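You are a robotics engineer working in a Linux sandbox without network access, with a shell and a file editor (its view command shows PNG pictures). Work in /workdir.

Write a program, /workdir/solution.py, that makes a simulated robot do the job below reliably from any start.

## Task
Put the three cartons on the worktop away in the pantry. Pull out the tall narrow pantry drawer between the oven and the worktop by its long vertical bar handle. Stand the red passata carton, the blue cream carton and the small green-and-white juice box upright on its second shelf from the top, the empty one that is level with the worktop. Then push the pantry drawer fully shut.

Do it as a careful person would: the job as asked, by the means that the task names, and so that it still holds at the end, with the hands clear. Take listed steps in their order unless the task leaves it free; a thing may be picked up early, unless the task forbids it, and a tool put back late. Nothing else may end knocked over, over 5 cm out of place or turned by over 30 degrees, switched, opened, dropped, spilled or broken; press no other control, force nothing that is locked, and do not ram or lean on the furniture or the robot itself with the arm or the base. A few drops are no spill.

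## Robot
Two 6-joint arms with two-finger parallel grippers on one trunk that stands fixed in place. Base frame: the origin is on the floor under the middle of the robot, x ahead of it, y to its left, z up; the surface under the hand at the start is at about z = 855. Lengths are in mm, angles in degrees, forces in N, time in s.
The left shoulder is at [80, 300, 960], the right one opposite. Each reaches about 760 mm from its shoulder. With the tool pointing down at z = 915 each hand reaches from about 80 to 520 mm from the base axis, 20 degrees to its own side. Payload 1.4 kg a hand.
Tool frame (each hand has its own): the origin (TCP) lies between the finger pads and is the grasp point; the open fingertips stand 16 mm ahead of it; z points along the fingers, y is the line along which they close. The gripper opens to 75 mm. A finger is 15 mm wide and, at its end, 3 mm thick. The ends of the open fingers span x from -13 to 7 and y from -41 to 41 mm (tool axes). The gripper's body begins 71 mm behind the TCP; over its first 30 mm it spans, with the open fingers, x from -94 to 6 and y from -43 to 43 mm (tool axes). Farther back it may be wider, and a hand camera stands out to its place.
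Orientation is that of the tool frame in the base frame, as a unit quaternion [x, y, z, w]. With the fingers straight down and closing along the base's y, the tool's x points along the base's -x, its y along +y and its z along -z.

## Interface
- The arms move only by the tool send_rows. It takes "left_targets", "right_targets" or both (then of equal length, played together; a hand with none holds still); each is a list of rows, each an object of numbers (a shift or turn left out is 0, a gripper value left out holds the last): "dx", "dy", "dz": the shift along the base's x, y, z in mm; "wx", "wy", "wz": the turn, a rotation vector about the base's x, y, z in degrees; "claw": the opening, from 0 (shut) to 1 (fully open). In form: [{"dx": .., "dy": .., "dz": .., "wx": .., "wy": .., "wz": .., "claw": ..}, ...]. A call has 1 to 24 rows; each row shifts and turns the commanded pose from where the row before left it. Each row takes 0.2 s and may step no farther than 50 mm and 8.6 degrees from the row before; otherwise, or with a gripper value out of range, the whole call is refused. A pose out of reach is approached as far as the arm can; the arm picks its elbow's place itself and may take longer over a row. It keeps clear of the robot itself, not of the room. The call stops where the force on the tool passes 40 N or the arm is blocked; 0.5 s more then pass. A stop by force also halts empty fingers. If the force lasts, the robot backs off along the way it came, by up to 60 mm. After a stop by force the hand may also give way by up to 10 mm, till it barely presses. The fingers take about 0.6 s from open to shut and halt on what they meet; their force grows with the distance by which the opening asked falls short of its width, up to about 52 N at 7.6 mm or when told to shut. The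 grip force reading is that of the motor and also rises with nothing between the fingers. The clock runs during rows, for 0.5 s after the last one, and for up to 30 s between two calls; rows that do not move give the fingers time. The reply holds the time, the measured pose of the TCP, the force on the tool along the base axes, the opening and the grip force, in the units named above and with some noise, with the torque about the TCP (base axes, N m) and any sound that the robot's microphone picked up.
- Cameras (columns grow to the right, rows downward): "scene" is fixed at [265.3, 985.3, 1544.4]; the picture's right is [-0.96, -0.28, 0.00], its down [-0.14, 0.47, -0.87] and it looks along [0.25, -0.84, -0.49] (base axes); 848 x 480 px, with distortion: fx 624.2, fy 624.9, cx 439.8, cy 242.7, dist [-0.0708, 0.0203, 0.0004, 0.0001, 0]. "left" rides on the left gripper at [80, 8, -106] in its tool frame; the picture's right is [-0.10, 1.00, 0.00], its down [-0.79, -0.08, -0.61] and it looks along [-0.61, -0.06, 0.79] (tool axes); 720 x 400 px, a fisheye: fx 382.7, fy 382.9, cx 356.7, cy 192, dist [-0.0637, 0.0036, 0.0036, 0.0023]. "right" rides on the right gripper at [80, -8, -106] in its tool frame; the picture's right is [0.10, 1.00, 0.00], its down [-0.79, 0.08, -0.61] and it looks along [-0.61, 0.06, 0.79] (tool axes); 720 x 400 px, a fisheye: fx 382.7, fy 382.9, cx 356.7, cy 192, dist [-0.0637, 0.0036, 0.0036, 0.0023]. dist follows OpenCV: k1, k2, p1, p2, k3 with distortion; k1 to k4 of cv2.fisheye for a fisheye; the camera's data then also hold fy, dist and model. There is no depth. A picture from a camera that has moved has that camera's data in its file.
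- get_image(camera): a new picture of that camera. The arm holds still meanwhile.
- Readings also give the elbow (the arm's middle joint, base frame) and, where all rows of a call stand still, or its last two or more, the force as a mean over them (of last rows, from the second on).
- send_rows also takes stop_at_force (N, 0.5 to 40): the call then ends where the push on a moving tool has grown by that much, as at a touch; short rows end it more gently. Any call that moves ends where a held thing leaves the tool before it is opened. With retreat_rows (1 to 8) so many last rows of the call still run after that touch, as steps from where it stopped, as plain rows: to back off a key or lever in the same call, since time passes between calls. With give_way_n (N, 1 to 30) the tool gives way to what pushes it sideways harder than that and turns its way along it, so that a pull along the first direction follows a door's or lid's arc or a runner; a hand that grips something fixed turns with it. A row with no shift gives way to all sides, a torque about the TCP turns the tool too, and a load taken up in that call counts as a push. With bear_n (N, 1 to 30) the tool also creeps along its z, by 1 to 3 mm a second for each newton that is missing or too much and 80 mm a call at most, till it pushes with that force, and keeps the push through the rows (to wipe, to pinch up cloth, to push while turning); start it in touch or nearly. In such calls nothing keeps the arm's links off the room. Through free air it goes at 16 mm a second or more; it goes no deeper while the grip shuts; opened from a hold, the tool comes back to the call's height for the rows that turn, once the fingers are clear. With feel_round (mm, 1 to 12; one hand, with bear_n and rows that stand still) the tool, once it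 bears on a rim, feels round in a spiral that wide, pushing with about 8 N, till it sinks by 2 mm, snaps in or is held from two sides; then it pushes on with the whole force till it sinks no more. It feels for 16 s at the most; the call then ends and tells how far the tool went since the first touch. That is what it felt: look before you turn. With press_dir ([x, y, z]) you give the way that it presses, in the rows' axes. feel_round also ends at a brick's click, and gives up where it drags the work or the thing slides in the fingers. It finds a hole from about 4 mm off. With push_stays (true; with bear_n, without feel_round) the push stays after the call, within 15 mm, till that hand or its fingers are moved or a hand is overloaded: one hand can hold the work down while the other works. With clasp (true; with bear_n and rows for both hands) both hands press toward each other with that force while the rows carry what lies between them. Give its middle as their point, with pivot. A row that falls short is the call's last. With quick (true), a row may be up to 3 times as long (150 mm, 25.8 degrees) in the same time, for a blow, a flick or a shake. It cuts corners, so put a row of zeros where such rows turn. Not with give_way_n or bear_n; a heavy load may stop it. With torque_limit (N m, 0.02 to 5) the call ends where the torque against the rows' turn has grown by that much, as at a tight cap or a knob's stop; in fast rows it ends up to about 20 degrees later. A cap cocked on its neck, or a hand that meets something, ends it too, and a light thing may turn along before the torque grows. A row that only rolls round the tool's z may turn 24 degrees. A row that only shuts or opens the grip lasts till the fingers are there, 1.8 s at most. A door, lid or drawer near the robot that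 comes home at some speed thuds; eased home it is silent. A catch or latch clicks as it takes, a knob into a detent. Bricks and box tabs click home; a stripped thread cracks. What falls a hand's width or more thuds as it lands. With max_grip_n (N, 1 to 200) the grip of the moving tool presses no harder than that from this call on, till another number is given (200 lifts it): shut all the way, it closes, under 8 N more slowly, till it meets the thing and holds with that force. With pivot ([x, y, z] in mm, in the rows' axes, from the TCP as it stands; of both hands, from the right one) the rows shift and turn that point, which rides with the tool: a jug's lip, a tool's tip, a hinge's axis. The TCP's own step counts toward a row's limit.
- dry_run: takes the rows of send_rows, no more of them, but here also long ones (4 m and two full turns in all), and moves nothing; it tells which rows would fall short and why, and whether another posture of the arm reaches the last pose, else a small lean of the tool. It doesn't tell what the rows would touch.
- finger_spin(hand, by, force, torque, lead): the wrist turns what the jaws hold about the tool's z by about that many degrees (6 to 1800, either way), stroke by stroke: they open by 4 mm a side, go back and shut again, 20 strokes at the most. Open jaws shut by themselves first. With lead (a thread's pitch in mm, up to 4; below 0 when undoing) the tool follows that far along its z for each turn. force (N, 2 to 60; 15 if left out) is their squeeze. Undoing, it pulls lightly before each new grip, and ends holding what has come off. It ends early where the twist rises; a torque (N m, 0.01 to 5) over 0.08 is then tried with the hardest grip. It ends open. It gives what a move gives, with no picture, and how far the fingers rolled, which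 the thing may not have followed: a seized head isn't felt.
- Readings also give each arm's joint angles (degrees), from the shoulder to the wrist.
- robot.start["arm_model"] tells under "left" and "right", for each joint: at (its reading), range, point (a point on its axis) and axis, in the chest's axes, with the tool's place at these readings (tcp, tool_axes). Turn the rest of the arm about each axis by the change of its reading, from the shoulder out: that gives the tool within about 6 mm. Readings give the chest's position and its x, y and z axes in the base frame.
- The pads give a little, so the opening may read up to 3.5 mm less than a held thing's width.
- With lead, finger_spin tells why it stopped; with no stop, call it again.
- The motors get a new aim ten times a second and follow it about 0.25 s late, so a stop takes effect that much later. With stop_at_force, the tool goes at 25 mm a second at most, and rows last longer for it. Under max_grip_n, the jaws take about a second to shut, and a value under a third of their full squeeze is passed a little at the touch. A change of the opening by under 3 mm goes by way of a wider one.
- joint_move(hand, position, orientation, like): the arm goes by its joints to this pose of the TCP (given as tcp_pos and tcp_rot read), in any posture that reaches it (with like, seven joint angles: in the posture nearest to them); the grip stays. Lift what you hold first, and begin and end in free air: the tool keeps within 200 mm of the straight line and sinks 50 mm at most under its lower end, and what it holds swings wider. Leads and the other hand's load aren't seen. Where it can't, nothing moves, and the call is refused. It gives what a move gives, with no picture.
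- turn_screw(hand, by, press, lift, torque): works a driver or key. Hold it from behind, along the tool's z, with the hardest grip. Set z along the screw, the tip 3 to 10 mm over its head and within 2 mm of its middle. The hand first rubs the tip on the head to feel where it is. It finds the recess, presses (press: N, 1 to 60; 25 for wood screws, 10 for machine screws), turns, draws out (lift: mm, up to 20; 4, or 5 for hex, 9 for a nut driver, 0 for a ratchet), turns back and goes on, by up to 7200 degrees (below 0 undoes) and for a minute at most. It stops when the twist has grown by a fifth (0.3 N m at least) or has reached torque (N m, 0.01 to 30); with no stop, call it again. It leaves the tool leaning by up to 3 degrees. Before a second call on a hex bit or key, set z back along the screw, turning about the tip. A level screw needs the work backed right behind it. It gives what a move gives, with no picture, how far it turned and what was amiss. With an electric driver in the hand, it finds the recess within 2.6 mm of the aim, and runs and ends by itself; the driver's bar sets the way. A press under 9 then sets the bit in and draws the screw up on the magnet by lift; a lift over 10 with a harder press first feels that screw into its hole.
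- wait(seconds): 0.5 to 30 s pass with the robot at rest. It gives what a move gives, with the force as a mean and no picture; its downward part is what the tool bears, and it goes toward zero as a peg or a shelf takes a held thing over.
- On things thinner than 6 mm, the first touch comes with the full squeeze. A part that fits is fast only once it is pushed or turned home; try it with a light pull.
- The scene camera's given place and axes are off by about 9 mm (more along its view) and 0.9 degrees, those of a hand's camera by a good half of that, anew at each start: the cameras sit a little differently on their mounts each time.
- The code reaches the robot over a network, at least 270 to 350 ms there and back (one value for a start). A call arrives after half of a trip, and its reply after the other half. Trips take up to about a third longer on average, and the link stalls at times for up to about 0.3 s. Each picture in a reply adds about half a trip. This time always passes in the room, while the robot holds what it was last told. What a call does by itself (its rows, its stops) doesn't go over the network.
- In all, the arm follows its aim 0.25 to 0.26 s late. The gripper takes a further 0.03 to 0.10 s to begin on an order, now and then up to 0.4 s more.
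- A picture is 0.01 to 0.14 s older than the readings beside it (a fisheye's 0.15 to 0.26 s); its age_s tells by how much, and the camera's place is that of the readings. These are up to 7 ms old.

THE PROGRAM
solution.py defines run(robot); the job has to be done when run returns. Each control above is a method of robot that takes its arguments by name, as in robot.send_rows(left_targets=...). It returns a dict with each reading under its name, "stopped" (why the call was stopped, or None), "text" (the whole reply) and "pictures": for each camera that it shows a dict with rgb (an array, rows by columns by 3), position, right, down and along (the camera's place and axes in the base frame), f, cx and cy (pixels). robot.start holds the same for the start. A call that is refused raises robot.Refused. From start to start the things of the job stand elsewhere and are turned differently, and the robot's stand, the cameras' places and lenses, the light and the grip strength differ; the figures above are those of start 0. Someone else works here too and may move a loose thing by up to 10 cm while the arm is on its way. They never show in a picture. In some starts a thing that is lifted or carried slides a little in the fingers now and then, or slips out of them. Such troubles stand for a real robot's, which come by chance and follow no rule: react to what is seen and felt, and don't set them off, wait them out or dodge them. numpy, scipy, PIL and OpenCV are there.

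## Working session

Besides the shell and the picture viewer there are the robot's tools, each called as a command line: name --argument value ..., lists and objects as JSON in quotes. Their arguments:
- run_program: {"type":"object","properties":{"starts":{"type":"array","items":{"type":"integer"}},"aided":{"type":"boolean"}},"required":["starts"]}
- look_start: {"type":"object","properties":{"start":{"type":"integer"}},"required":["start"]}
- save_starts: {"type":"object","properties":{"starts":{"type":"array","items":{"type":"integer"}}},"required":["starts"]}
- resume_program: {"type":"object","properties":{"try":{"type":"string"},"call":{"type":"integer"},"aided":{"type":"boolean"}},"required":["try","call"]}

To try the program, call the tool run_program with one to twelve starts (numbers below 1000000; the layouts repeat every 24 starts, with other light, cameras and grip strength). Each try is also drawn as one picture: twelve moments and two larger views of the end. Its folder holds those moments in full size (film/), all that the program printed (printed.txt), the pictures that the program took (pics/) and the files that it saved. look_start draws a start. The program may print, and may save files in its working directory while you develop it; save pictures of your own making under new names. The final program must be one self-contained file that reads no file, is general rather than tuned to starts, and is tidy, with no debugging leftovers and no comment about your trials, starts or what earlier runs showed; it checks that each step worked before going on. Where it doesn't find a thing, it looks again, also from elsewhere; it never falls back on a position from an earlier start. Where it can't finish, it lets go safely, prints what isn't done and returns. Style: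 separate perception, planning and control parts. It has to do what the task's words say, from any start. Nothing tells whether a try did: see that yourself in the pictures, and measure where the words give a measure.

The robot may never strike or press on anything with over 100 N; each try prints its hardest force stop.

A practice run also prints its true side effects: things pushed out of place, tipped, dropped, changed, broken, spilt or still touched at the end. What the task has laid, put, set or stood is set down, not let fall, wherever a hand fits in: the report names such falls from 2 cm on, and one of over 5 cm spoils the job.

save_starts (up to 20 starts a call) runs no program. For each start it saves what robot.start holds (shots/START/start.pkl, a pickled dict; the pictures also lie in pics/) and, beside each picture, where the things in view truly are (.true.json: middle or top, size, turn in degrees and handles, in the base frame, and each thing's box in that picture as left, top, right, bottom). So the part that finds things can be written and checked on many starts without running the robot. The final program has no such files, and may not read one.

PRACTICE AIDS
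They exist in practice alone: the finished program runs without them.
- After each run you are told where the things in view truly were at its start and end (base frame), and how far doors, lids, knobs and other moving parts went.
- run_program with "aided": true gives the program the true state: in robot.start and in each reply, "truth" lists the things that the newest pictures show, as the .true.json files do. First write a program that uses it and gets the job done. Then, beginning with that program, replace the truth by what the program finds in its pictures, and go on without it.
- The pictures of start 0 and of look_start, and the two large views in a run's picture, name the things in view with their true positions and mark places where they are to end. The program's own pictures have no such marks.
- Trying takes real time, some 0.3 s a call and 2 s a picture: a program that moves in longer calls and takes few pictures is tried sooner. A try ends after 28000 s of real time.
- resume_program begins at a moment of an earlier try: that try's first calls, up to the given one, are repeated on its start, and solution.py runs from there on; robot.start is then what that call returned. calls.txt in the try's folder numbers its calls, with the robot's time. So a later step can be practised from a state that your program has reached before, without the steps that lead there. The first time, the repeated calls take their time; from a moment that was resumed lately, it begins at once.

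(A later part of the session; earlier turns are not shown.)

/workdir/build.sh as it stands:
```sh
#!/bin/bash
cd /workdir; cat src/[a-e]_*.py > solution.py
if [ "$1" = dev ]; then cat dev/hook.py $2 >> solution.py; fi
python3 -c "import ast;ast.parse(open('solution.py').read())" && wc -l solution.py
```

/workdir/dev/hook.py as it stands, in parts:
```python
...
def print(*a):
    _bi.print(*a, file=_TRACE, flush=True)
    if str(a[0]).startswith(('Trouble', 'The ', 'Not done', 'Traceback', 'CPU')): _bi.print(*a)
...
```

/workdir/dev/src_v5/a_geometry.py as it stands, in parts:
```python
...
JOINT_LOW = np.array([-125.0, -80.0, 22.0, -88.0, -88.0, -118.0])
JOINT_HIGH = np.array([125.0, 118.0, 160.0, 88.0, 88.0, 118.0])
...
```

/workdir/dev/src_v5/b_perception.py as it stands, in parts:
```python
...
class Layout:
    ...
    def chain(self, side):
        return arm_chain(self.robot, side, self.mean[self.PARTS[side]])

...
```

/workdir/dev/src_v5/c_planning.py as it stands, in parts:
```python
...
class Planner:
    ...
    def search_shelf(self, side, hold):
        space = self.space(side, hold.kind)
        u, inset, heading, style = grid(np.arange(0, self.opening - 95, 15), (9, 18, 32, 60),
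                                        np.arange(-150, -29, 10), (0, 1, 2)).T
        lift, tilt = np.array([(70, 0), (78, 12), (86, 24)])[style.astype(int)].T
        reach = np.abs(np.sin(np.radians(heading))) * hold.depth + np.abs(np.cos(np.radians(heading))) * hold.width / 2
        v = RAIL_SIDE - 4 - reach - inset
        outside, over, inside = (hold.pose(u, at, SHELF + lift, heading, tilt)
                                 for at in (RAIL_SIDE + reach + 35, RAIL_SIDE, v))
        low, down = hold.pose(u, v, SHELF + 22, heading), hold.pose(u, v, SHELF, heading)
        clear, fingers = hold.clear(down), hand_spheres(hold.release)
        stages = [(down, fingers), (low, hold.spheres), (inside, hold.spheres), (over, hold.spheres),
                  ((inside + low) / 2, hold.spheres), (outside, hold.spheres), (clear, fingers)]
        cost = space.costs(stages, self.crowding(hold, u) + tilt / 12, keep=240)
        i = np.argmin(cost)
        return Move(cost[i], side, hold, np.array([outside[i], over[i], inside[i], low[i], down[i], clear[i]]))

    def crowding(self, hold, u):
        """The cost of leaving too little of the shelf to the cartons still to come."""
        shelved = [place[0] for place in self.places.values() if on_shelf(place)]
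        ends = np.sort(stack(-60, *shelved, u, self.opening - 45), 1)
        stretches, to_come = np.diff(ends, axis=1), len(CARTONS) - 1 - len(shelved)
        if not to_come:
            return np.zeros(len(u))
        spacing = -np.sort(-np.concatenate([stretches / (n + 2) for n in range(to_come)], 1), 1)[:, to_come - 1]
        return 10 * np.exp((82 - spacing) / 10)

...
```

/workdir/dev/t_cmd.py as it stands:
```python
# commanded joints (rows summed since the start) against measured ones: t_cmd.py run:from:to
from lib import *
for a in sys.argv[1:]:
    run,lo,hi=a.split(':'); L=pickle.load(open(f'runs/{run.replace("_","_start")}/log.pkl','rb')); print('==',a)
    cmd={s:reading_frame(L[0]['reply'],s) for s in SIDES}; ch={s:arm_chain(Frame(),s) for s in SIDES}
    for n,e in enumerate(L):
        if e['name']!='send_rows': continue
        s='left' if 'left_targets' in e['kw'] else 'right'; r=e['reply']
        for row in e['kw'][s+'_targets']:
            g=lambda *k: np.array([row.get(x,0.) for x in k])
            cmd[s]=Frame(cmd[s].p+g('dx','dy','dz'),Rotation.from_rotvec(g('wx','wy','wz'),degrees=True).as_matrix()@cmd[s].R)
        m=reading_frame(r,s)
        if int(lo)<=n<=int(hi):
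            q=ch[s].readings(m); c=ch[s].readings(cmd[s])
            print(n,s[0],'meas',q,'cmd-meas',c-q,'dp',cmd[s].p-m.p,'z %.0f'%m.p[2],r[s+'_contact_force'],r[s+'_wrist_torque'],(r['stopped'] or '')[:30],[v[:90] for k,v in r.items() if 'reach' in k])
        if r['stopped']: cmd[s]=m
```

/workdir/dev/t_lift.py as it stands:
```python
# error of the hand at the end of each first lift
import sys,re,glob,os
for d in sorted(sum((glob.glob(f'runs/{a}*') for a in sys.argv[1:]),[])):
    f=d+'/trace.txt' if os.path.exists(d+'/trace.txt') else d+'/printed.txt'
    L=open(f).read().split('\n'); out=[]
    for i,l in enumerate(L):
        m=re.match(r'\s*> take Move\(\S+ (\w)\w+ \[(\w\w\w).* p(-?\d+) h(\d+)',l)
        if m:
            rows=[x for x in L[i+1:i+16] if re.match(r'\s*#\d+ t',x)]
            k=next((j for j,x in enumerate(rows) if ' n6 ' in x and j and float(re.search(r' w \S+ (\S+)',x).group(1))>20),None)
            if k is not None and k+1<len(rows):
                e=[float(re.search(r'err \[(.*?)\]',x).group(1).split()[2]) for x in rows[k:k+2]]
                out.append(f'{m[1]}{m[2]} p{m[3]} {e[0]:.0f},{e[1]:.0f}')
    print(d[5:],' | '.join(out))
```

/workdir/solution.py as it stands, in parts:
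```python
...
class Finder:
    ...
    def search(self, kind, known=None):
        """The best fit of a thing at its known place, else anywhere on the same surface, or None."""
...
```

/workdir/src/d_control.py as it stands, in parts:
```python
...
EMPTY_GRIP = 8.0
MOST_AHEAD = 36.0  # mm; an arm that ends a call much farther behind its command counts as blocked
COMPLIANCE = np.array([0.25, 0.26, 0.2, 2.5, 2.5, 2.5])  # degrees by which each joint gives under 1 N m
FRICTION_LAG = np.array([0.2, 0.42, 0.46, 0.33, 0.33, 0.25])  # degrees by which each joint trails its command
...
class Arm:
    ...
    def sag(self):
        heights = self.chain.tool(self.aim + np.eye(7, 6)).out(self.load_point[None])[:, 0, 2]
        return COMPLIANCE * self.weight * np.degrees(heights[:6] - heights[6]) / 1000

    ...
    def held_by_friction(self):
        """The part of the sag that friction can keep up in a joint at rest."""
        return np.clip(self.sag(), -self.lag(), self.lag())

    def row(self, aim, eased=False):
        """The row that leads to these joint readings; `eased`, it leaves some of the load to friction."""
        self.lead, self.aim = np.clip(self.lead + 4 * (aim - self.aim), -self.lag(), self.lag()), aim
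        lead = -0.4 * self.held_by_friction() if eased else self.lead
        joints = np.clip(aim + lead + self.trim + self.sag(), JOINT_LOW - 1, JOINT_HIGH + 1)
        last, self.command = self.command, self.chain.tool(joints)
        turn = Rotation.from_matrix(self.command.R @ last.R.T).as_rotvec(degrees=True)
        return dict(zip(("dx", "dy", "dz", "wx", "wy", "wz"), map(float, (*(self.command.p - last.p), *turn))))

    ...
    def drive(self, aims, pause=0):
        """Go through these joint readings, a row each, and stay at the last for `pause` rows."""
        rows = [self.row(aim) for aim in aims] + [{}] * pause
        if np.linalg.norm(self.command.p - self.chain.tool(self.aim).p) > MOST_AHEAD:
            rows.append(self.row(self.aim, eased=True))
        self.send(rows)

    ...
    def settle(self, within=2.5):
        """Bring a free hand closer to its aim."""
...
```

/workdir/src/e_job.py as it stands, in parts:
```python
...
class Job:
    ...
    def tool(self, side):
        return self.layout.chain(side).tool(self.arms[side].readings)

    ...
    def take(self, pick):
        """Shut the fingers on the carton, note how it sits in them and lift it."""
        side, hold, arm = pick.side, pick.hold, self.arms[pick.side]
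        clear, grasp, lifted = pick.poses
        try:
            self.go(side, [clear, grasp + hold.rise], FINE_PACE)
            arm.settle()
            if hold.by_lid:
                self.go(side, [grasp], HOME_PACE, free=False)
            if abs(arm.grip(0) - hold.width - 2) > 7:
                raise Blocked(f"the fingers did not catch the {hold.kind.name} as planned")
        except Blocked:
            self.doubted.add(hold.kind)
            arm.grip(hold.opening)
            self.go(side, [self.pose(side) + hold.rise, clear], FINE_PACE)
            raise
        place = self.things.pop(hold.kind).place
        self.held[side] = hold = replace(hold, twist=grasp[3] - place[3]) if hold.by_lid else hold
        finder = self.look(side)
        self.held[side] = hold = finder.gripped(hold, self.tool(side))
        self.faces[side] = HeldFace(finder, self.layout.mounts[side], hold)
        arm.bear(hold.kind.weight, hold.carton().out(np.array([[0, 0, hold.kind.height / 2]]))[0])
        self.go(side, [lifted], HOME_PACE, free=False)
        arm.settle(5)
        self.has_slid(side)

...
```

```bash
cd /workdir; grep -n -B9 -A12 "arm was blocked; the commanded pose is now the measured one $" runs/016_start1010/trace.txt | grep -v "layout \[" | head -26 | cut -c1-200; echo; grep -n -B16 -A14 "^Trouble: the right hand is held" runs/016_start1013/trace.txt | grep -v "layout \[" | cut -c1-300; python3 dev/t_lift.py 016
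```

```text
126-  > next_pick (juice box) {0}
127-  < next_pick cpu 35.6 (Move(35.0 right [juice box t0 p21 h69 b11]),None)
128-The belief is shifted: juice box [-236.5  494.   855.     2.3] -> [-326.3  522.7  855.    19. ] looks skipped 1
129-  > approach Move(35.0 right [juice box t0 p21 h69 b11])
130-    < replanned cpu 0.0 Move(17.7 right [juice box t0 p21 h69 b11])
131-    > watch right [..] [-263.2  544.5 1045.5 -161.    36. ] 280
132-      #61 t223 r n15 at [  30.9  336.2 1018.7 -156.5   40.7] err [-0.3  1.3  1.6] rot 0.4 F [ 2.1  0.8 -1.8] w 66.1 0.1 
133-      #62 t227 r n15 at [-169.5  507.5 1079.9 -206.8   59.2] err [ 1.6 -0.3 -0.2] rot 0.3 F [ 3.7 -0.8 -4.9] w 66.1 0.2 
134-    #63 t228 r n2 at [-169.5  507.5 1079.9 -206.8   59.2] err [ 1.5 -0.1 -0.2] rot 0.3 F [ 1.6  0.3 -2.9] w 74.8 0.1 
135-      #64 get_image {'camera': 'right'} TRUTH {op: 399.5; juice: [-235.  493.  855.    2.    0.]; passata: [240.  60. 850.  80.   0.]; cream: [-303.  448.  855.   89.    0.]; red: [-534.  542.  855.    0.    0.]}
137-    < replanned cpu 0.0 Move(17.6 right [juice box t0 p21 h69 b11])
138-    #65 t233 r n13 at [-263.2  544.5  945.5 -161.    21. ] err [-11.8   6.4  24.8] rot 5.5 F [-0.7 -0.7  5.2] w 74.7 0.0 
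139-    #66 t236 r n13 at [-173.6  509.8 1077.2 -205.8   57.6] err [-0.   0.8  0.5] rot 0.4 F [ 1.8  1.  -3.1] w 74.8 0.1 
140-  ! approach Blocked('the right hand is held up by something')
141-! move_cartons Blocked('the right hand is held up by something')
142:Trouble: the right hand is held up by something.
143-> move_cartons
144-  > locate
145-  < locate cpu 0.0 (cream carton,juice box)
146-  > next_pick (cream carton,juice box) {1}
147-  < next_pick cpu 15.3 (Move(26.0 right [cream carton t90 p26 h63 b13]),None)
148-  > next_pick (cream carton) {1}
149-  < next_pick cpu 20.9 (Move(31.7 right [cream carton t90 p26 h95 b13]),None)
150-The belief is shifted: cream carton [-304.9  449.8  855.    85. ] -> [-231.   405.8  855.   104.5] looks skipped 0
151-  > approach Move(31.7 right [cream carton t90 p26 h95 b13])
152-    < replanned cpu 0.0 Move(11.2 right [cream carton t90 p26 h95 b13])
153-    > watch right [..] [-166.3  422.6 1076.3 -165.5   41. ] 280
154-      #67 t269 r n10 at [-127.   485.9 1058.7 -152.1   58.6] err [-0.2  1.4  0.9] rot 0.2 F [-1.6 -1.5  0.9] w 74.8 0.1 
155-    #68 t270 r n2 at [-127.   485.9 1058.7 -152.1   58.6] err [-0.1  1.   0.4] rot 0.1 F [-1.9  0.1  1.8] w 74.8 0.1 
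156-      #69 get_image {'camera': 'right'} TRUTH {op: 399.5; juice: [-235.  493.  855.    4.    0.]; passata: [240.  60. 850.  80.   0.]; cream: [-303.  448.  855.   89.    0.]; red: [-534.  542.  855.    0.    0.]}
016_start1009 rcre p21 4,2 | rpas p56 -1,-3 | rjui p26 -0,-1 | rpas p21 1,-6
016_start1010 lpas p8 2,-9 | lpas p15 4,-9 | rjui p32 -3,-2 | ljui p15 3,-8 | rcre p32 2,2 | lcre p15 5,2
016_start1012 rjui p32 2,-2 | ljui p15 1,-7 | rcre p26 4,2 | lcre p8 5,7 | rpas p26 1,-6 | lpas p8 3,-10
016_start1013 rpas p21 3,-1 | rjui p26 4,-0 | rcre p26 6,4
016_start1015 rjui p15 -0,-1 | rcre p15 4,2 | rpas p15 0,-7
016_start1016 rjui p26 -1,-1 | rcre p15 1,3 | rpas p21 -0,-6
016_start1018 rjui p15 2,-2 | rcre p26 4,1 | rpas p45 3,-4 | rpas p21 -1,-6
016_start1021 rcre p21 2,3 | rjui p21 2,-3 | rpas p21 0,-2
```

```bash
cd /workdir && grep -n -B6 -A16 "arm was blocked" runs/016_start1010/trace.txt | grep -v "layout \[" | head -30 | cut -c1-220; python3 dev/t_cmd.py 016_1010:44:48
```

```text
86-    #41 t169 l n14 at [-153.4  442.   939.  -174.4    8. ] err [-0.2  0.5  1.6] rot 0.3 F [ 7.4 -0.2  0. ] w 75.0 0.0 
87-    #42 t170 l n2 at [-153.4  442.   939.  -174.4    8. ] err [-0.4  0.7  1.4] rot 0.3 F [3.5 0.3 1.6] w 47.1 55.2 
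88-      #43 get_image {'camera': 'left'} TRUTH {op: 415.6; juice: [-230.5  642.1  855.   -18.     0. ]; passata: [-154.9  443.4  855.     3.     0. ]; cream: [-379.   527.5  855.   -46.     0. ]; red: [-495.  676.  855.
90-    #44 t173 l n6 at [-153.   442.6  937.5 -174.5    8.2] err [-0.6  1.   2.5] rot 0.3 F [ 6.1 -0.6  1. ] w 46.6 54.5 
91-    #45 t176 l n11 at [-149.4  442.   974.  -174.4    8. ] err [-0.2  0.6 -9.1] rot 0.8 F [-2.   0.4 -1.2] w 46.6 54.3 
92:    #46 t178 l n3 at [-149.4  442.   974.  -174.4    8. ] err [  4.    1.4 -23.2] rot 4.0 F [ 0.6 -0.4 -0.6] w 46.6 54.2 stopped in row 3 (left hand): the arm was blocked; the commanded pose is now the measured one
93-    #47 wait {'seconds': 0.5} TRUTH {op: 415.6; juice: [-230.5  642.1  855.   -18.     0. ]; passata: [-144.2  442.6  863.     3.     4. ]; cream: [-379.   527.5  855.   -46.     0. ]; red: [-495.  676.  855.    0.   
94:  ! take Blocked('the left arm stopped: stopped in row 3 (left hand): the arm was blocked; the commanded pose is now the measured one')
95:! move_cartons Blocked('the left arm stopped: stopped in row 3 (left hand): the arm was blocked; the commanded pose is now the measured one')
96:Trouble: the left arm stopped: stopped in row 3 (left hand): the arm was blocked; the commanded pose is now the measured one.
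97-> move_cartons
98-  > resume left
99-        #48 get_image {'camera': 'left'} TRUTH {op: 415.6; juice: [-230.5  642.1  855.   -18.     0. ]; passata: [-144.2  442.6  863.     3.     4. ]; cream: [-379.   527.5  855.   -46.     0. ]; red: [-495.  676.  85
101-    < hold False [passata carton t0 p8 h84 b0]
102-    > stand left 855.0
103-          #49 get_image {'camera': 'left'} TRUTH {op: 415.6; juice: [-230.5  642.1  855.   -18.     0. ]; passata: [-144.2  442.6  863.     3.     4. ]; cream: [-379.   527.5  855.   -46.     0. ]; red: [-495.  676. 
105-      < hold False [passata carton t0 p8 h84 b0]
106-      #50 t187 l n13 at [-137.2  443.7  939.  -174.4    8. ] err [-1.4  0.2  1.3] rot 0.7 F [-7.3  1.2 -3. ] w 46.6 54.4 
107-      #51 t190 l n6 at [-137.2  443.7  939.  -174.4    8. ] err [-0.7  0.9 -0.9] rot 0.4 F [-8.4  0.6 -1.3] w 46.6 53.9 
108-      #52 t192 l n6 at [-137.2  443.7  939.  -174.4    8. ] err [ 0.   0.6 -0.3] rot 0.3 F [-4.5  0.8 -2.3] w 46.5 54.4 
109-      > release left 855.0
110-        #53 t193 l n2 at [-137.2  443.7  939.  -174.4    8. ] err [-0.1 -0.   0.4] rot 0.4 F [-6.1  0.3 -2.4] w 65.6 0.1 
111-        #54 t197 l n13 at [ -58.4  451.3  950.1 -174.4    8. ] err [-1.1 -1.7  0.3] rot 0.3 F [-5.   0.1 -1.6] w 65.6 0.0 
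112-          #55 get_image {'camera': 'left'} TRUTH {op: 415.6; juice: [-230.5  642.1  855.   -18.     0. ]; passata: [-140.   442.6  855.     3.     0. ]; cream: [-379.   527.5  855.   -46.     0. ]}
== 016_1010:44:48
44 l meas [-48.6  56.   67.  -30.   -9.8  -5.4] cmd-meas [ 0.2 -0.1 -0.9 -2.5  0.2  0.1] dp [ 4.6 -1.5 19.7] z 968 [-4.0, 4.6, 1.0] [0.07, 0.08, 0.02]  []
45 l meas [-48.5  52.7  66.6 -25.6  -9.9  -5.5] cmd-meas [ 0.  -1.3 -0.8 -2.5 -0.1 -0.1] dp [ 2.  -1.6 32.5] z 993 [1.2, -1.7, -1.2] [0.09, 0.07, 0.0]  []
46 l meas [-48.6  52.7  66.9 -22.4  -9.9  -5.8] cmd-meas [ 0.1 -1.7 -1.1 -5.5 -0.1  0.1] dp [ 5.6 -3.3 53. ] z 979 [-0.1, 0.7, -0.6] [-0.01, -0.04, -0.02] stopped in row 3 (left hand):  []
```

```bash
cd /workdir && python3 - <<'EOF'
def sub(p,*pairs):
    s=open(p).read()
    for a,b in pairs:
        assert s.count(a)==1,(p,a,s.count(a)); s=s.replace(a,b)
    open(p,'w').write(s)
sub('src/d_control.py',
('''MOST_AHEAD = 36.0  # mm; an arm that ends a call much farther behind its command counts as blocked
''','''# How far a command may lie beyond its aim, in mm. An arm that stays farther behind it counts as blocked.
AHEAD_MOVING, AHEAD_AT_REST = 42.0, 36.0
'''),
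('''        lead = -0.4 * self.held_by_friction() if eased else self.lead
        joints = np.clip(aim + lead + self.trim + self.sag(), JOINT_LOW - 1, JOINT_HIGH + 1)
''','''        beyond = self.trim + self.sag() + (-0.4 * self.held_by_friction() if eased else self.lead)
        most = AHEAD_AT_REST if eased else AHEAD_MOVING
        beyond /= max(1, np.linalg.norm(self.chain.tool(aim + beyond).p - self.chain.tool(aim).p) / most)
        joints = np.clip(aim + beyond, JOINT_LOW - 1, JOINT_HIGH + 1)
'''),
('''.p) > MOST_AHEAD:''','''.p) > AHEAD_AT_REST:'''))
sub('src/e_job.py',('''        arm.settle(5)
''','''        arm.settle(12)
'''))
EOF
cat > dev/t_slid2.py <<'EOF'
import sys,re,glob,os
n=0
for d in sorted(sum((glob.glob(f'runs/{a}*') for a in sys.argv[1:]),[])):
    f=d+'/trace.txt' if os.path.exists(d+'/trace.txt') else d+'/printed.txt'
    out=[]; h=None
    for l in open(f):
        m=re.match(r'\s*> take Move\(\S+ (\w)\w+ \[(\w\w\w).* p(-?\d+) h(\d+)',l)
        if m: h=int(m[4]); k=m[2]; ph='lift'; n+=1; i=0
        m=re.match(r'\s*> (shelve|set_aside|stand|resume)',l)
        if m: ph=m[1]
        m=re.match(r'\s*< hold (\w+) .* p(-?\d+) h(\d+)',l)
        if m and h:
            if abs(int(m[3])-h)>4: out.append(f'{k} {ph} {h}->{m[3]}')
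            h=int(m[3])
        if 'has slipped' in l and l.startswith('Trouble'): out.append(f'{k} {ph} {h} SLIPPED')
    if out: print(d[5:],' | '.join(out))
print(n,'holds')
EOF
python3 dev/t_slid2.py 009 012 013 016
```

```text
009_start26 jui stand 69->59
009_start29 jui shelve 80->85
009_start30 cre lift 84->122 | cre stand 84->90
009_start40 jui shelve 69->74 | jui stand 74->79 | cre shelve 95->103 | pas shelve 73->78 | pas stand 78->83
012_start89 cre shelve 84->90
012_start95 jui shelve 80->85 | pas lift 95->126 | cre shelve 84 SLIPPED
012_start98 cre shelve 73->80
013_start1001 jui lift 80->112 | cre shelve 84->89
013_start1002 jui stand 69->74
013_start1005 jui lift 80 SLIPPED | jui resume 80->117 | jui shelve 80->92 | cre lift 95 SLIPPED | cre resume 95->143
013_start1006 jui shelve 69->82 | cre shelve 84->91 | cre stand 91->96 | pas shelve 63->70 | pas stand 70->79
013_start1008 cre stand 84->91 | pas lift 84->115
013_start1010 jui stand 69->63
013_start1011 jui lift 80->99
016_start1013 cre lift 95->108 | cre lift 95->101 | cre shelve 101->106
016_start1015 jui lift 80->86
190 holds
```

```bash
cd /workdir && ./build.sh && python3 - <<'EOF'
import ast,re,collections
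src=open('solution.py').read(); tree=ast.parse(src)
print('long lines',[i+1 for i,l in enumerate(src.split('\n')) if len(l)>120])
uses=collections.Counter(re.findall(r'[A-Za-z_]\w*',src))
defs=set()
for n in ast.walk(tree):
    if isinstance(n,(ast.FunctionDef,ast.ClassDef)): defs.add(n.name)
    if isinstance(n,ast.Name) and isinstance(n.ctx,ast.Store): defs.add(n.id)
    if isinstance(n,ast.Attribute) and isinstance(n.ctx,ast.Store): defs.add(n.attr)
    if isinstance(n,ast.alias): defs.add(n.asname or n.name)
print('used once',[d for d in defs if uses[d]==1])
for f in ast.walk(tree):
    if isinstance(f,ast.FunctionDef):
        st={n.id for n in ast.walk(f) if isinstance(n,ast.Name) and isinstance(n.ctx,ast.Store)}|{a.arg for a in f.args.args}
        ld={n.id for n in ast.walk(f) if isinstance(n,ast.Name) and isinstance(n.ctx,ast.Load)}
        if st-ld-{'_','self'}: print(f.name,st-ld-{'_','self'})
print([l for l in src.split('\n') if re.search(r'open\(|pickle|truth|trial|start \d|debug',l)])
EOF
grep -n "print(" solution.py; rm -rf dev/src_v6; cp -r src dev/src_v6
```

```text
2151 solution.py
long lines []
used once ['__matmul__']
crowding {'hold'}
[]
2098:            print(f"The {pick.hold.kind.name} has slid in the fingers and is set down for a new grip.")
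2136:            print(f"Trouble: {trouble}.")
2151:    print(f"Not done: {'; '.join(faults)}." if faults else "The three cartons are put away and the pantry is shut.")
```

```bash
cd /workdir && sed -i 's/def crowding(self, hold, u):/def crowding(self, u):/; s/self.crowding(hold, u)/self.crowding(u)/' src/c_planning.py && ./build.sh && grep -n "crowding" solution.py && rm -rf dev/src_v6 && cp -r src dev/src_v6 && md5sum solution.py
```

```text
2151 solution.py
1446:        cost = space.costs(stages, self.crowding(u) + tilt / 12, keep=240)
1450:    def crowding(self, u):
ddff98a49b80d9fb0a8d1bf9bddb1696  solution.py
```

run_program --starts '[2402,2404,2405,2406,2407,2408,2409,2410,2411,2412,2413,2414]' --aided false

```text
start 2402: the program ran to its end; ended at 568 s after 175 calls; force stops 0; side effects: none; picture: runs/017_start2402/film.png
truly, at the start (base frame, mm): narrow pantry drawer middle [919.0, 60.0, 745.0], slid to 0.0 (shut 0.0, open 440.0); juice box middle [478.0, -407.0, 914.0], turned -63.0 degrees; passata carton middle [564.0, -214.0, 921.0], turned 137.0 degrees; double cream carton middle [664.0, -431.0, 921.0], turned -91.0 degrees; lid middle [478.0, -407.0, 971.0], turned -63.0 degrees; lid middle [564.0, -214.0, 986.0], turned 137.0 degrees; top drawer middle [549.0, -453.0, 723.0], slid to 0.0 (shut 0.0, open 430.0); lid middle [664.0, -431.0, 986.0], turned -91.0 degrees; red cup middle [641.0, -618.0, 925.0], turned -45.0 degrees
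truly, at the end (base frame, mm): narrow pantry drawer middle [919.0, 60.0, 745.0], slid to -0.0 (shut 0.0, open 440.0)
truly, parts that move: narrow pantry drawer slides from 0 (shut) to 440 (open) mm: 0 at the start, 0 to 416.5 on the way, -0 at the end; top drawer slides from 0 (shut) to 430 (open) mm: 0 at the start, 0 to 0 on the way, 0 at the end
The three cartons are put away and the pantry is shut.

start 2404: the program ran to its end; ended at 674 s after 202 calls; force stops 0; side effects: none; picture: runs/017_start2404/film.png
truly, at the start (base frame, mm): narrow pantry drawer middle [919.0, 60.0, 745.0], slid to 0.0 (shut 0.0, open 440.0); juice box middle [466.0, -411.0, 914.0], turned 138.0 degrees; passata carton middle [682.0, -234.0, 921.0], turned 55.0 degrees; double cream carton middle [601.0, -339.0, 921.0], turned 167.0 degrees; lid middle [466.0, -411.0, 971.0], turned 138.0 degrees; lid middle [601.0, -339.0, 986.0], turned 167.0 degrees; top drawer middle [549.0, -453.0, 723.0], slid to 0.0 (shut 0.0, open 430.0); lid middle [682.0, -234.0, 986.0], turned 55.0 degrees; red cup middle [617.0, -642.0, 925.0], turned -45.0 degrees
truly, at the end (base frame, mm): narrow pantry drawer middle [919.0, 60.0, 745.0], slid to -0.0 (shut 0.0, open 440.0)
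truly, parts that move: narrow pantry drawer slides from 0 (shut) to 440 (open) mm: 0 at the start, 0 to 415.8 on the way, -0 at the end; top drawer slides from 0 (shut) to 430 (open) mm: 0 at the start, 0 to 0 on the way, 0 at the end
The three cartons are put away and the pantry is shut.

start 2405: the program ran to its end; ended at 411 s after 129 calls; force stops 0; side effects: none; picture: runs/017_start2405/film.png
truly, at the start (base frame, mm): narrow pantry drawer middle [543.0, -608.0, 745.0], slid to 0.0 (shut 0.0, open 440.0); juice box middle [49.0, -630.0, 914.0], turned -88.0 degrees; passata carton middle [256.0, -610.0, 921.0], turned -78.0 degrees; double cream carton middle [94.0, -698.0, 921.0], turned 179.0 degrees; lid middle [256.0, -610.0, 986.0], turned -78.0 degrees
truly, at the end (base frame, mm): narrow pantry drawer middle [543.0, -608.0, 745.0], slid to -0.0 (shut 0.0, open 440.0); juice box middle [466.0, -616.0, 909.0], turned -2.0 degrees; passata carton middle [482.0, -538.0, 916.0], turned -1.0 degrees; double cream carton middle [465.0, -764.0, 916.0], turned -90.0 degrees; lid middle [465.0, -764.0, 981.0], turned -90.0 degrees; red cup middle [0.0, -929.0, 925.0], turned -90.0 degrees
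truly, parts that move: narrow pantry drawer slides from 0 (shut) to 440 (open) mm: 0 at the start, 0 to 399.6 on the way, -0 at the end; top drawer slides from 0 (shut) to 430 (open) mm: 0 at the start, 0 to 0 on the way, 0 at the end; oven temperature dial turns from 0 (shut) to 260 (open) degrees: 0 at the start, 0 to 0 on the way, 0 at the end
The three cartons are put away and the pantry is shut.

start 2406: the program ran to its end; ended at 644 s after 200 calls; force stops 0; side effects: none; picture: runs/017_start2406/film.png
truly, at the start (base frame, mm): narrow pantry drawer middle [919.0, 60.0, 745.0], slid to 0.0 (shut 0.0, open 440.0); juice box middle [465.0, -375.0, 914.0], turned -106.0 degrees; passata carton middle [585.0, -189.0, 921.0], turned 56.0 degrees; double cream carton middle [595.0, -346.0, 921.0], turned 108.0 degrees; lid middle [465.0, -375.0, 971.0], turned -106.0 degrees; lid middle [595.0, -346.0, 986.0], turned 108.0 degrees; lid middle [585.0, -189.0, 986.0], turned 56.0 degrees; top drawer middle [549.0, -453.0, 723.0], slid to 0.0 (shut 0.0, open 430.0)
truly, at the end (base frame, mm): narrow pantry drawer middle [919.0, 60.0, 745.0], slid to -0.0 (shut 0.0, open 440.0)
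truly, parts that move: narrow pantry drawer slides from 0 (shut) to 440 (open) mm: 0 at the start, 0 to 413.9 on the way, -0 at the end; top drawer slides from 0 (shut) to 430 (open) mm: 0 at the start, 0 to 0 on the way, 0 at the end
The three cartons are put away and the pantry is shut.

start 2407: the program ran to its end; ended at 391 s after 130 calls; force stops 0; side effects: none; picture: runs/017_start2407/film.png
truly, at the start (base frame, mm): narrow pantry drawer middle [919.0, -11.0, 745.0], slid to 0.0 (shut 0.0, open 440.0); juice box middle [412.0, -417.0, 914.0], turned 106.0 degrees; passata carton middle [712.0, -317.0, 921.0], turned -177.0 degrees; double cream carton middle [609.0, -363.0, 921.0], turned -134.0 degrees; lid middle [412.0, -417.0, 971.0], turned 106.0 degrees; lid middle [609.0, -363.0, 986.0], turned -134.0 degrees; top drawer middle [549.0, -523.0, 723.0], slid to 0.0 (shut 0.0, open 430.0); lid middle [712.0, -317.0, 986.0], turned -177.0 degrees
truly, at the end (base frame, mm): narrow pantry drawer middle [919.0, -11.0, 745.0], slid to -0.0 (shut 0.0, open 440.0)
truly, parts that move: narrow pantry drawer slides from 0 (shut) to 440 (open) mm: 0 at the start, 0 to 418.7 on the way, -0 at the end; top drawer slides from 0 (shut) to 430 (open) mm: 0 at the start, 0 to 0 on the way, 0 at the end
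The three cartons are put away and the pantry is shut.

start 2408: the program ran to its end; ended at 402 s after 127 calls; force stops 0; side effects: none; picture: runs/017_start2408/film.png
truly, at the start (base frame, mm): narrow pantry drawer middle [707.0, -152.0, 745.0], slid to 0.0 (shut 0.0, open 440.0); juice box middle [326.0, -482.0, 914.0], turned -12.0 degrees; passata carton middle [638.0, -441.0, 921.0], turned -52.0 degrees; double cream carton middle [691.0, -530.0, 921.0], turned 99.0 degrees; lid middle [326.0, -482.0, 971.0], turned -12.0 degrees; lid middle [638.0, -441.0, 986.0], turned -52.0 degrees; lid middle [691.0, -530.0, 986.0], turned 99.0 degrees; top drawer middle [337.0, -665.0, 723.0], slid to 0.0 (shut 0.0, open 430.0)
truly, at the end (base frame, mm): narrow pantry drawer middle [707.0, -152.0, 745.0], slid to 0.1 (shut 0.0, open 440.0); top drawer middle [337.0, -665.0, 723.0], slid to 0.0 (shut 0.0, open 430.0)
truly, parts that move: narrow pantry drawer slides from 0 (shut) to 440 (open) mm: 0 at the start, 0 to 375.6 on the way, 0.1 at the end; top drawer slides from 0 (shut) to 430 (open) mm: 0 at the start, 0 to 0 on the way, 0 at the end; oven temperature dial turns from 0 (shut) to 260 (open) degrees: 0 at the start, 0 to 0 on the way, 0 at the end
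The three cartons are put away and the pantry is shut.

start 2409: the program ran to its end; ended at 508 s after 158 calls; force stops 0; side effects: none; picture: runs/017_start2409/film.png
truly, at the start (base frame, mm): narrow pantry drawer middle [492.0, -658.0, 745.0], slid to 0.0 (shut 0.0, open 440.0); juice box middle [89.0, -703.0, 914.0], turned -179.0 degrees; passata carton middle [242.0, -715.0, 921.0], turned -50.0 degrees; double cream carton middle [31.0, -787.0, 921.0], turned 7.0 degrees; lid middle [89.0, -703.0, 971.0], turned -179.0 degrees; lid middle [242.0, -715.0, 986.0], turned -50.0 degrees; lid middle [31.0, -787.0, 986.0], turned 7.0 degrees; top drawer middle [-132.0, -758.0, 723.0], slid to 0.0 (shut 0.0, open 430.0)
truly, at the end (base frame, mm): narrow pantry drawer middle [492.0, -658.0, 745.0], slid to 0.1 (shut 0.0, open 440.0); juice box middle [404.0, -817.0, 909.0], turned -90.0 degrees; passata carton middle [424.0, -672.0, 916.0], turned 40.0 degrees; double cream carton middle [421.0, -587.0, 916.0], turned 91.0 degrees; lid middle [424.0, -672.0, 981.0], turned 40.0 degrees
truly, parts that move: narrow pantry drawer slides from 0 (shut) to 440 (open) mm: 0 at the start, 0 to 397.6 on the way, 0.1 at the end; top drawer slides from 0 (shut) to 430 (open) mm: 0 at the start, 0 to 0 on the way, 0 at the end
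The three cartons are put away and the pantry is shut.

start 2410: the program ran to its end; ended at 421 s after 137 calls; force stops 0; side effects: none; picture: runs/017_start2410/film.png
truly, at the start (base frame, mm): narrow pantry drawer middle [707.0, -223.0, 745.0], slid to 0.0 (shut 0.0, open 440.0); juice box middle [294.0, -590.0, 914.0], turned 90.0 degrees; passata carton middle [533.0, -389.0, 921.0], turned 69.0 degrees; double cream carton middle [649.0, -513.0, 921.0], turned -162.0 degrees; lid middle [533.0, -389.0, 986.0], turned 69.0 degrees; lid middle [294.0, -590.0, 971.0], turned 90.0 degrees; lid middle [649.0, -513.0, 986.0], turned -162.0 degrees
truly, at the end (base frame, mm): narrow pantry drawer middle [707.0, -223.0, 745.0], slid to -0.0 (shut 0.0, open 440.0)
truly, parts that move: narrow pantry drawer slides from 0 (shut) to 440 (open) mm: 0 at the start, 0 to 399.9 on the way, -0 at the end; top drawer slides from 0 (shut) to 430 (open) mm: 0 at the start, 0 to 0 on the way, 0 at the end; oven temperature dial turns from 0 (shut) to 260 (open) degrees: 0 at the start, 0 to 0 on the way, 0 at the end
The three cartons are put away and the pantry is shut.

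start 2411: the program ran to its end; ended at 417 s after 126 calls; force stops 0; side effects: none; picture: runs/017_start2411/film.png
truly, at the start (base frame, mm): narrow pantry drawer middle [778.0, -152.0, 745.0], slid to 0.0 (shut 0.0, open 440.0); juice box middle [253.0, -614.0, 914.0], turned -159.0 degrees; passata carton middle [528.0, -540.0, 921.0], turned 118.0 degrees; double cream carton middle [515.0, -684.0, 921.0], turned 150.0 degrees; lid middle [528.0, -540.0, 986.0], turned 118.0 degrees; lid middle [253.0, -614.0, 971.0], turned -159.0 degrees; top drawer middle [407.0, -665.0, 723.0], slid to 0.0 (shut 0.0, open 430.0); lid middle [515.0, -684.0, 986.0], turned 150.0 degrees
truly, at the end (base frame, mm): narrow pantry drawer middle [778.0, -152.0, 745.0], slid to -0.0 (shut 0.0, open 440.0)
truly, parts that move: narrow pantry drawer slides from 0 (shut) to 440 (open) mm: 0 at the start, 0 to 422.6 on the way, -0 at the end; top drawer slides from 0 (shut) to 430 (open) mm: 0 at the start, 0 to 0 on the way, 0 at the end; oven temperature dial turns from 0 (shut) to 260 (open) degrees: 0 at the start, 0 to 0 on the way, 0 at the end
The three cartons are put away and the pantry is shut.

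start 2412: the program ran to its end; ended at 427 s after 136 calls; force stops 0; side effects: none; picture: runs/017_start2412/film.png
truly, at the start (base frame, mm): narrow pantry drawer middle [637.0, -223.0, 745.0], slid to 0.0 (shut 0.0, open 440.0); juice box middle [472.0, -622.0, 914.0], turned 151.0 degrees; passata carton middle [407.0, -515.0, 921.0], turned 117.0 degrees; double cream carton middle [597.0, -516.0, 921.0], turned 41.0 degrees; lid middle [407.0, -515.0, 986.0], turned 117.0 degrees; lid middle [472.0, -622.0, 971.0], turned 151.0 degrees; lid middle [597.0, -516.0, 986.0], turned 41.0 degrees; top drawer middle [266.0, -736.0, 723.0], slid to 0.0 (shut 0.0, open 430.0)
truly, at the end (base frame, mm): narrow pantry drawer middle [637.0, -223.0, 745.0], slid to -0.0 (shut 0.0, open 440.0); top drawer middle [266.0, -736.0, 723.0], slid to 0.0 (shut 0.0, open 430.0)
truly, parts that move: narrow pantry drawer slides from 0 (shut) to 440 (open) mm: 0 at the start, 0 to 323.3 on the way, -0 at the end; top drawer slides from 0 (shut) to 430 (open) mm: 0 at the start, 0 to 0 on the way, 0 at the end; oven door turns from 0 (shut) to 88 (open) degrees: -0 at the start, -0 to -0 on the way, -0 at the end; oven temperature dial turns from 0 (shut) to 260 (open) degrees: 0 at the start, 0 to 0 on the way, 0 at the end
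The three cartons are put away and the pantry is shut.

start 2413: the program ran to its end; ended at 414 s after 128 calls; force stops 0; side effects: none; picture: runs/017_start2413/film.png
truly, at the start (base frame, mm): narrow pantry drawer middle [813.0, -117.0, 745.0], slid to 0.0 (shut 0.0, open 440.0); juice box middle [447.0, -611.0, 914.0], turned 152.0 degrees; passata carton middle [546.0, -458.0, 921.0], turned 89.0 degrees; double cream carton middle [462.0, -525.0, 921.0], turned -46.0 degrees; lid middle [546.0, -458.0, 986.0], turned 89.0 degrees; lid middle [462.0, -525.0, 986.0], turned -46.0 degrees; lid middle [447.0, -611.0, 971.0], turned 152.0 degrees; top drawer middle [443.0, -630.0, 723.0], slid to 0.0 (shut 0.0, open 430.0)
truly, at the end (base frame, mm): narrow pantry drawer middle [813.0, -117.0, 745.0], slid to 0.1 (shut 0.0, open 440.0)
truly, parts that move: narrow pantry drawer slides from 0 (shut) to 440 (open) mm: 0 at the start, 0 to 422.9 on the way, 0.1 at the end; top drawer slides from 0 (shut) to 430 (open) mm: 0 at the start, 0 to 0 on the way, 0 at the end; oven temperature dial turns from 0 (shut) to 260 (open) degrees: 0 at the start, 0 to 0 on the way, 0 at the end
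The three cartons are put away and the pantry is shut.

start 2414: the program ran to its end; ended at 420 s after 131 calls; force stops 0; side effects: none; picture: runs/017_start2414/film.png
truly, at the start (base frame, mm): narrow pantry drawer middle [637.0, -223.0, 745.0], slid to 0.0 (shut 0.0, open 440.0); juice box middle [304.0, -653.0, 914.0], turned -79.0 degrees; passata carton middle [450.0, -451.0, 921.0], turned 15.0 degrees; double cream carton middle [593.0, -618.0, 921.0], turned -169.0 degrees; lid middle [450.0, -451.0, 986.0], turned 15.0 degrees; top drawer middle [266.0, -736.0, 723.0], slid to 0.0 (shut 0.0, open 430.0); lid middle [593.0, -618.0, 986.0], turned -169.0 degrees
truly, at the end (base frame, mm): narrow pantry drawer middle [637.0, -223.0, 745.0], slid to -0.0 (shut 0.0, open 440.0); top drawer middle [266.0, -736.0, 723.0], slid to 0.0 (shut 0.0, open 430.0)
truly, parts that move: narrow pantry drawer slides from 0 (shut) to 440 (open) mm: 0 at the start, 0 to 336.3 on the way, -0 at the end; top drawer slides from 0 (shut) to 430 (open) mm: 0 at the start, 0 to 0 on the way, 0 at the end; oven door turns from 0 (shut) to 88 (open) degrees: -0 at the start, -0 to -0 on the way, -0 at the end; oven temperature dial turns from 0 (shut) to 260 (open) degrees: 0 at the start, 0 to 0 on the way, 0 at the end
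The three cartons are put away and the pantry is shut.
```

```bash
cd /workdir; ls runs/017_start2402 runs/017_start2402/film; ls runs/017_start2402/pics | grep png | tail -14; cat runs/017_start2402/printed.txt
```

```text
runs/017_start2402:
calls.txt
film
film.png
pics
printed.txt
solution.py

runs/017_start2402/film:
00_0s.png
01_28s.png
02_56s.png
03_96s.png
04_116s.png
05_179s.png
06_239s.png
07_283s.png
08_347s.png
09_452s.png
10_531s.png
11_568s.png
145_right.png
148_right.png
154_right.png
160_left.png
162_left.png
166_left.png
170_left.png
173_left.png
180_left.png
186_left.png
188_left.png
192_left.png
204_left.png
205_scene.png
The three cartons are put away and the pantry is shut.
```

View /workdir/runs/017_start2402/film.png

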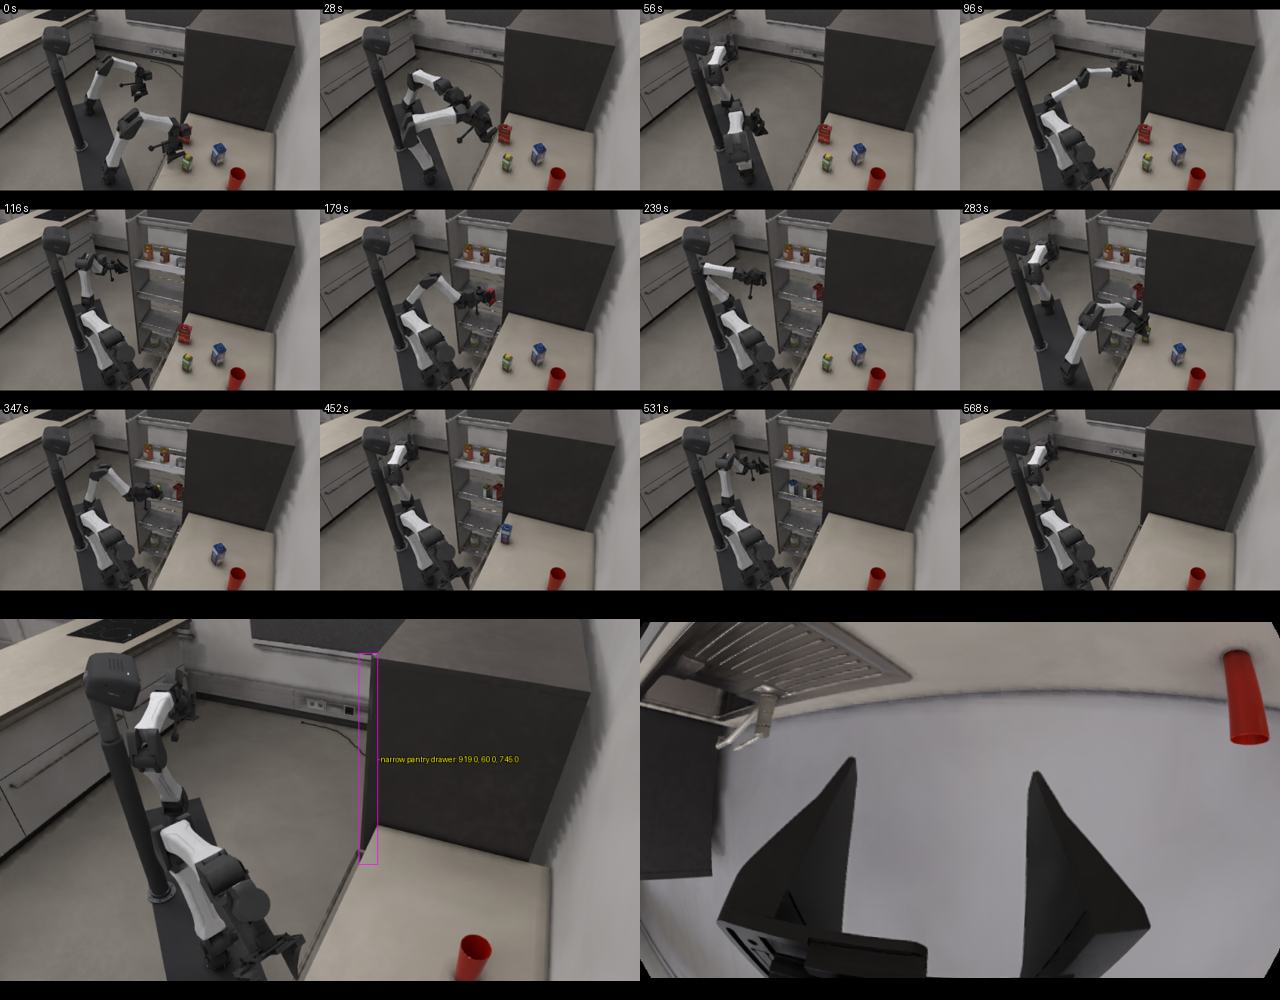

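```bash
cd /workdir && md5sum solution.py && ls runs | grep 017 && ls runs/017_start2404 runs/017_start2404/film && cat runs/017_start2404/printed.txt | tail -30 && sed -n 1,60p dev/lib.py
```

```text
ddff98a49b80d9fb0a8d1bf9bddb1696  solution.py
017_start2402
017_start2404
017_start2405
017_start2406
017_start2407
017_start2408
017_start2409
017_start2410
017_start2411
017_start2412
017_start2413
017_start2414
runs/017_start2404:
calls.txt
film
film.png
pics
printed.txt
solution.py

runs/017_start2404/film:
00_0s.png
01_47s.png
02_75s.png
03_104s.png
04_152s.png
05_200s.png
06_251s.png
07_327s.png
08_397s.png
09_511s.png
10_604s.png
11_674s.png
The three cartons are put away and the pantry is shut.
import sys,os,glob,time,pickle,json
os.environ.setdefault('OMP_NUM_THREADS','1'); os.environ.setdefault('OPENBLAS_NUM_THREADS','1')
sys.path.insert(0,'/workdir/dev'); sys.path.insert(0,'/workdir')
import util
from util import truth,kframe,start,loadpic
os.system('cd /workdir && cat src/[a-e]_*.py > dev/_sol%d.py'%os.getpid())
import importlib; S=importlib.import_module('_sol%d'%os.getpid())
import atexit; atexit.register(lambda p='/workdir/dev/_sol%d.py'%os.getpid(): os.remove(p))
globals().update({k:v for k,v in vars(S).items() if not k.startswith('__')})
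np.set_printoptions(linewidth=200,suppress=True,precision=1)
NAMES={'passata carton':PASSATA,'double cream carton':CREAM,'juice box':JUICE,'red cup':CUP}
def true_robot(n):
    o,R=kframe(n); return Frame(o,R).inverse()
def true_places(n,T=None):
    rob=true_robot(n); T=T or truth(n); a=np.degrees(np.arctan2(rob.R[1,0],rob.R[0,0])); out={}
    for k,kind in NAMES.items():
        if k in T: out[kind]=np.r_[rob.out(np.array([T[k]['centre']]))[0,:2],T[k].get('foot_top_z',[855])[0],wrap(T[k]['yaw']+a)]
    return out
def mkview(cam,pic,read):
    v=View(cam,pic,{})
    for s in SIDES: v.readings[s]=arm_chain(Frame(),s).readings(reading_frame(read,s))
    return v
def mounts_of(s): return {h:reading_frame(s,h).inverse()@View(h,s['pictures'][h],{}).given for h in SIDES}
def stand_of(n):
    r=true_robot(n); return np.r_[r.p[:2],np.degrees(np.arctan2(r.R[1,0],r.R[0,0]))]
def draw_edges(L,v,im=None):
    im=np.clip(v.rgb[...,::-1]*1.3,0,255).astype(np.uint8).copy() if im is None else im
    f=L.frame(v); m=EdgeMarks(v,f,kitchen_edges(L.opening,f.p),L.screens(v))
    for p in m.pixels: cv2.circle(im,tuple((p*8).astype(int)),8,(0,255,0),-1,shift=3)
    return im
def montage(ims,cols,path='pics/a.png',scale=1):
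    h=max(i.shape[0] for i in ims); w=max(i.shape[1] for i in ims)
    ims=[np.pad(i,((0,h-i.shape[0]),(0,w-i.shape[1]),(0,0))) for i in ims]
    while len(ims)%cols: ims.append(ims[0]*0)
    im=np.vstack([np.hstack(ims[i:i+cols]) for i in range(0,len(ims),cols)])
    cv2.imwrite(path,cv2.resize(im,None,fx=scale,fy=scale,interpolation=cv2.INTER_AREA))
def draw_box(im,v,frame,kind,F,col=(0,255,255)):
    uv=v.pixels(frame.into(F.out(corners(kind)[:8])))
    for i in range(8):
        for k in (1,2,4):
            if i&k and min(uv[i,0],uv[i^k,0])>-5000: cv2.line(im,tuple((uv[i]*8).astype(int)),tuple((uv[i^k]*8).astype(int)),col,1,cv2.LINE_AA,3)
def report(si,tp):
    out=''
    for k in (*CARTONS,CUP):
        if k in si:
            s=si[k]; e=s.place-tp[k] if k in tp else s.place; e[3]=wrap(e[3],180)*(k is not CUP)
            out+=f' | {k.name[:4]} {e[0]:4.0f}{e[1]:4.0f}{e[3]:4.0f} sd{np.sqrt(s.cov[3,3]):3.0f} m{s.match:.2f} s{s.shown:.2f} o{s.outline:.2f} {s.pixels:5.0f}'
        else: out+=f' | {k.name[:4]} '+'-'*36
    return out
```

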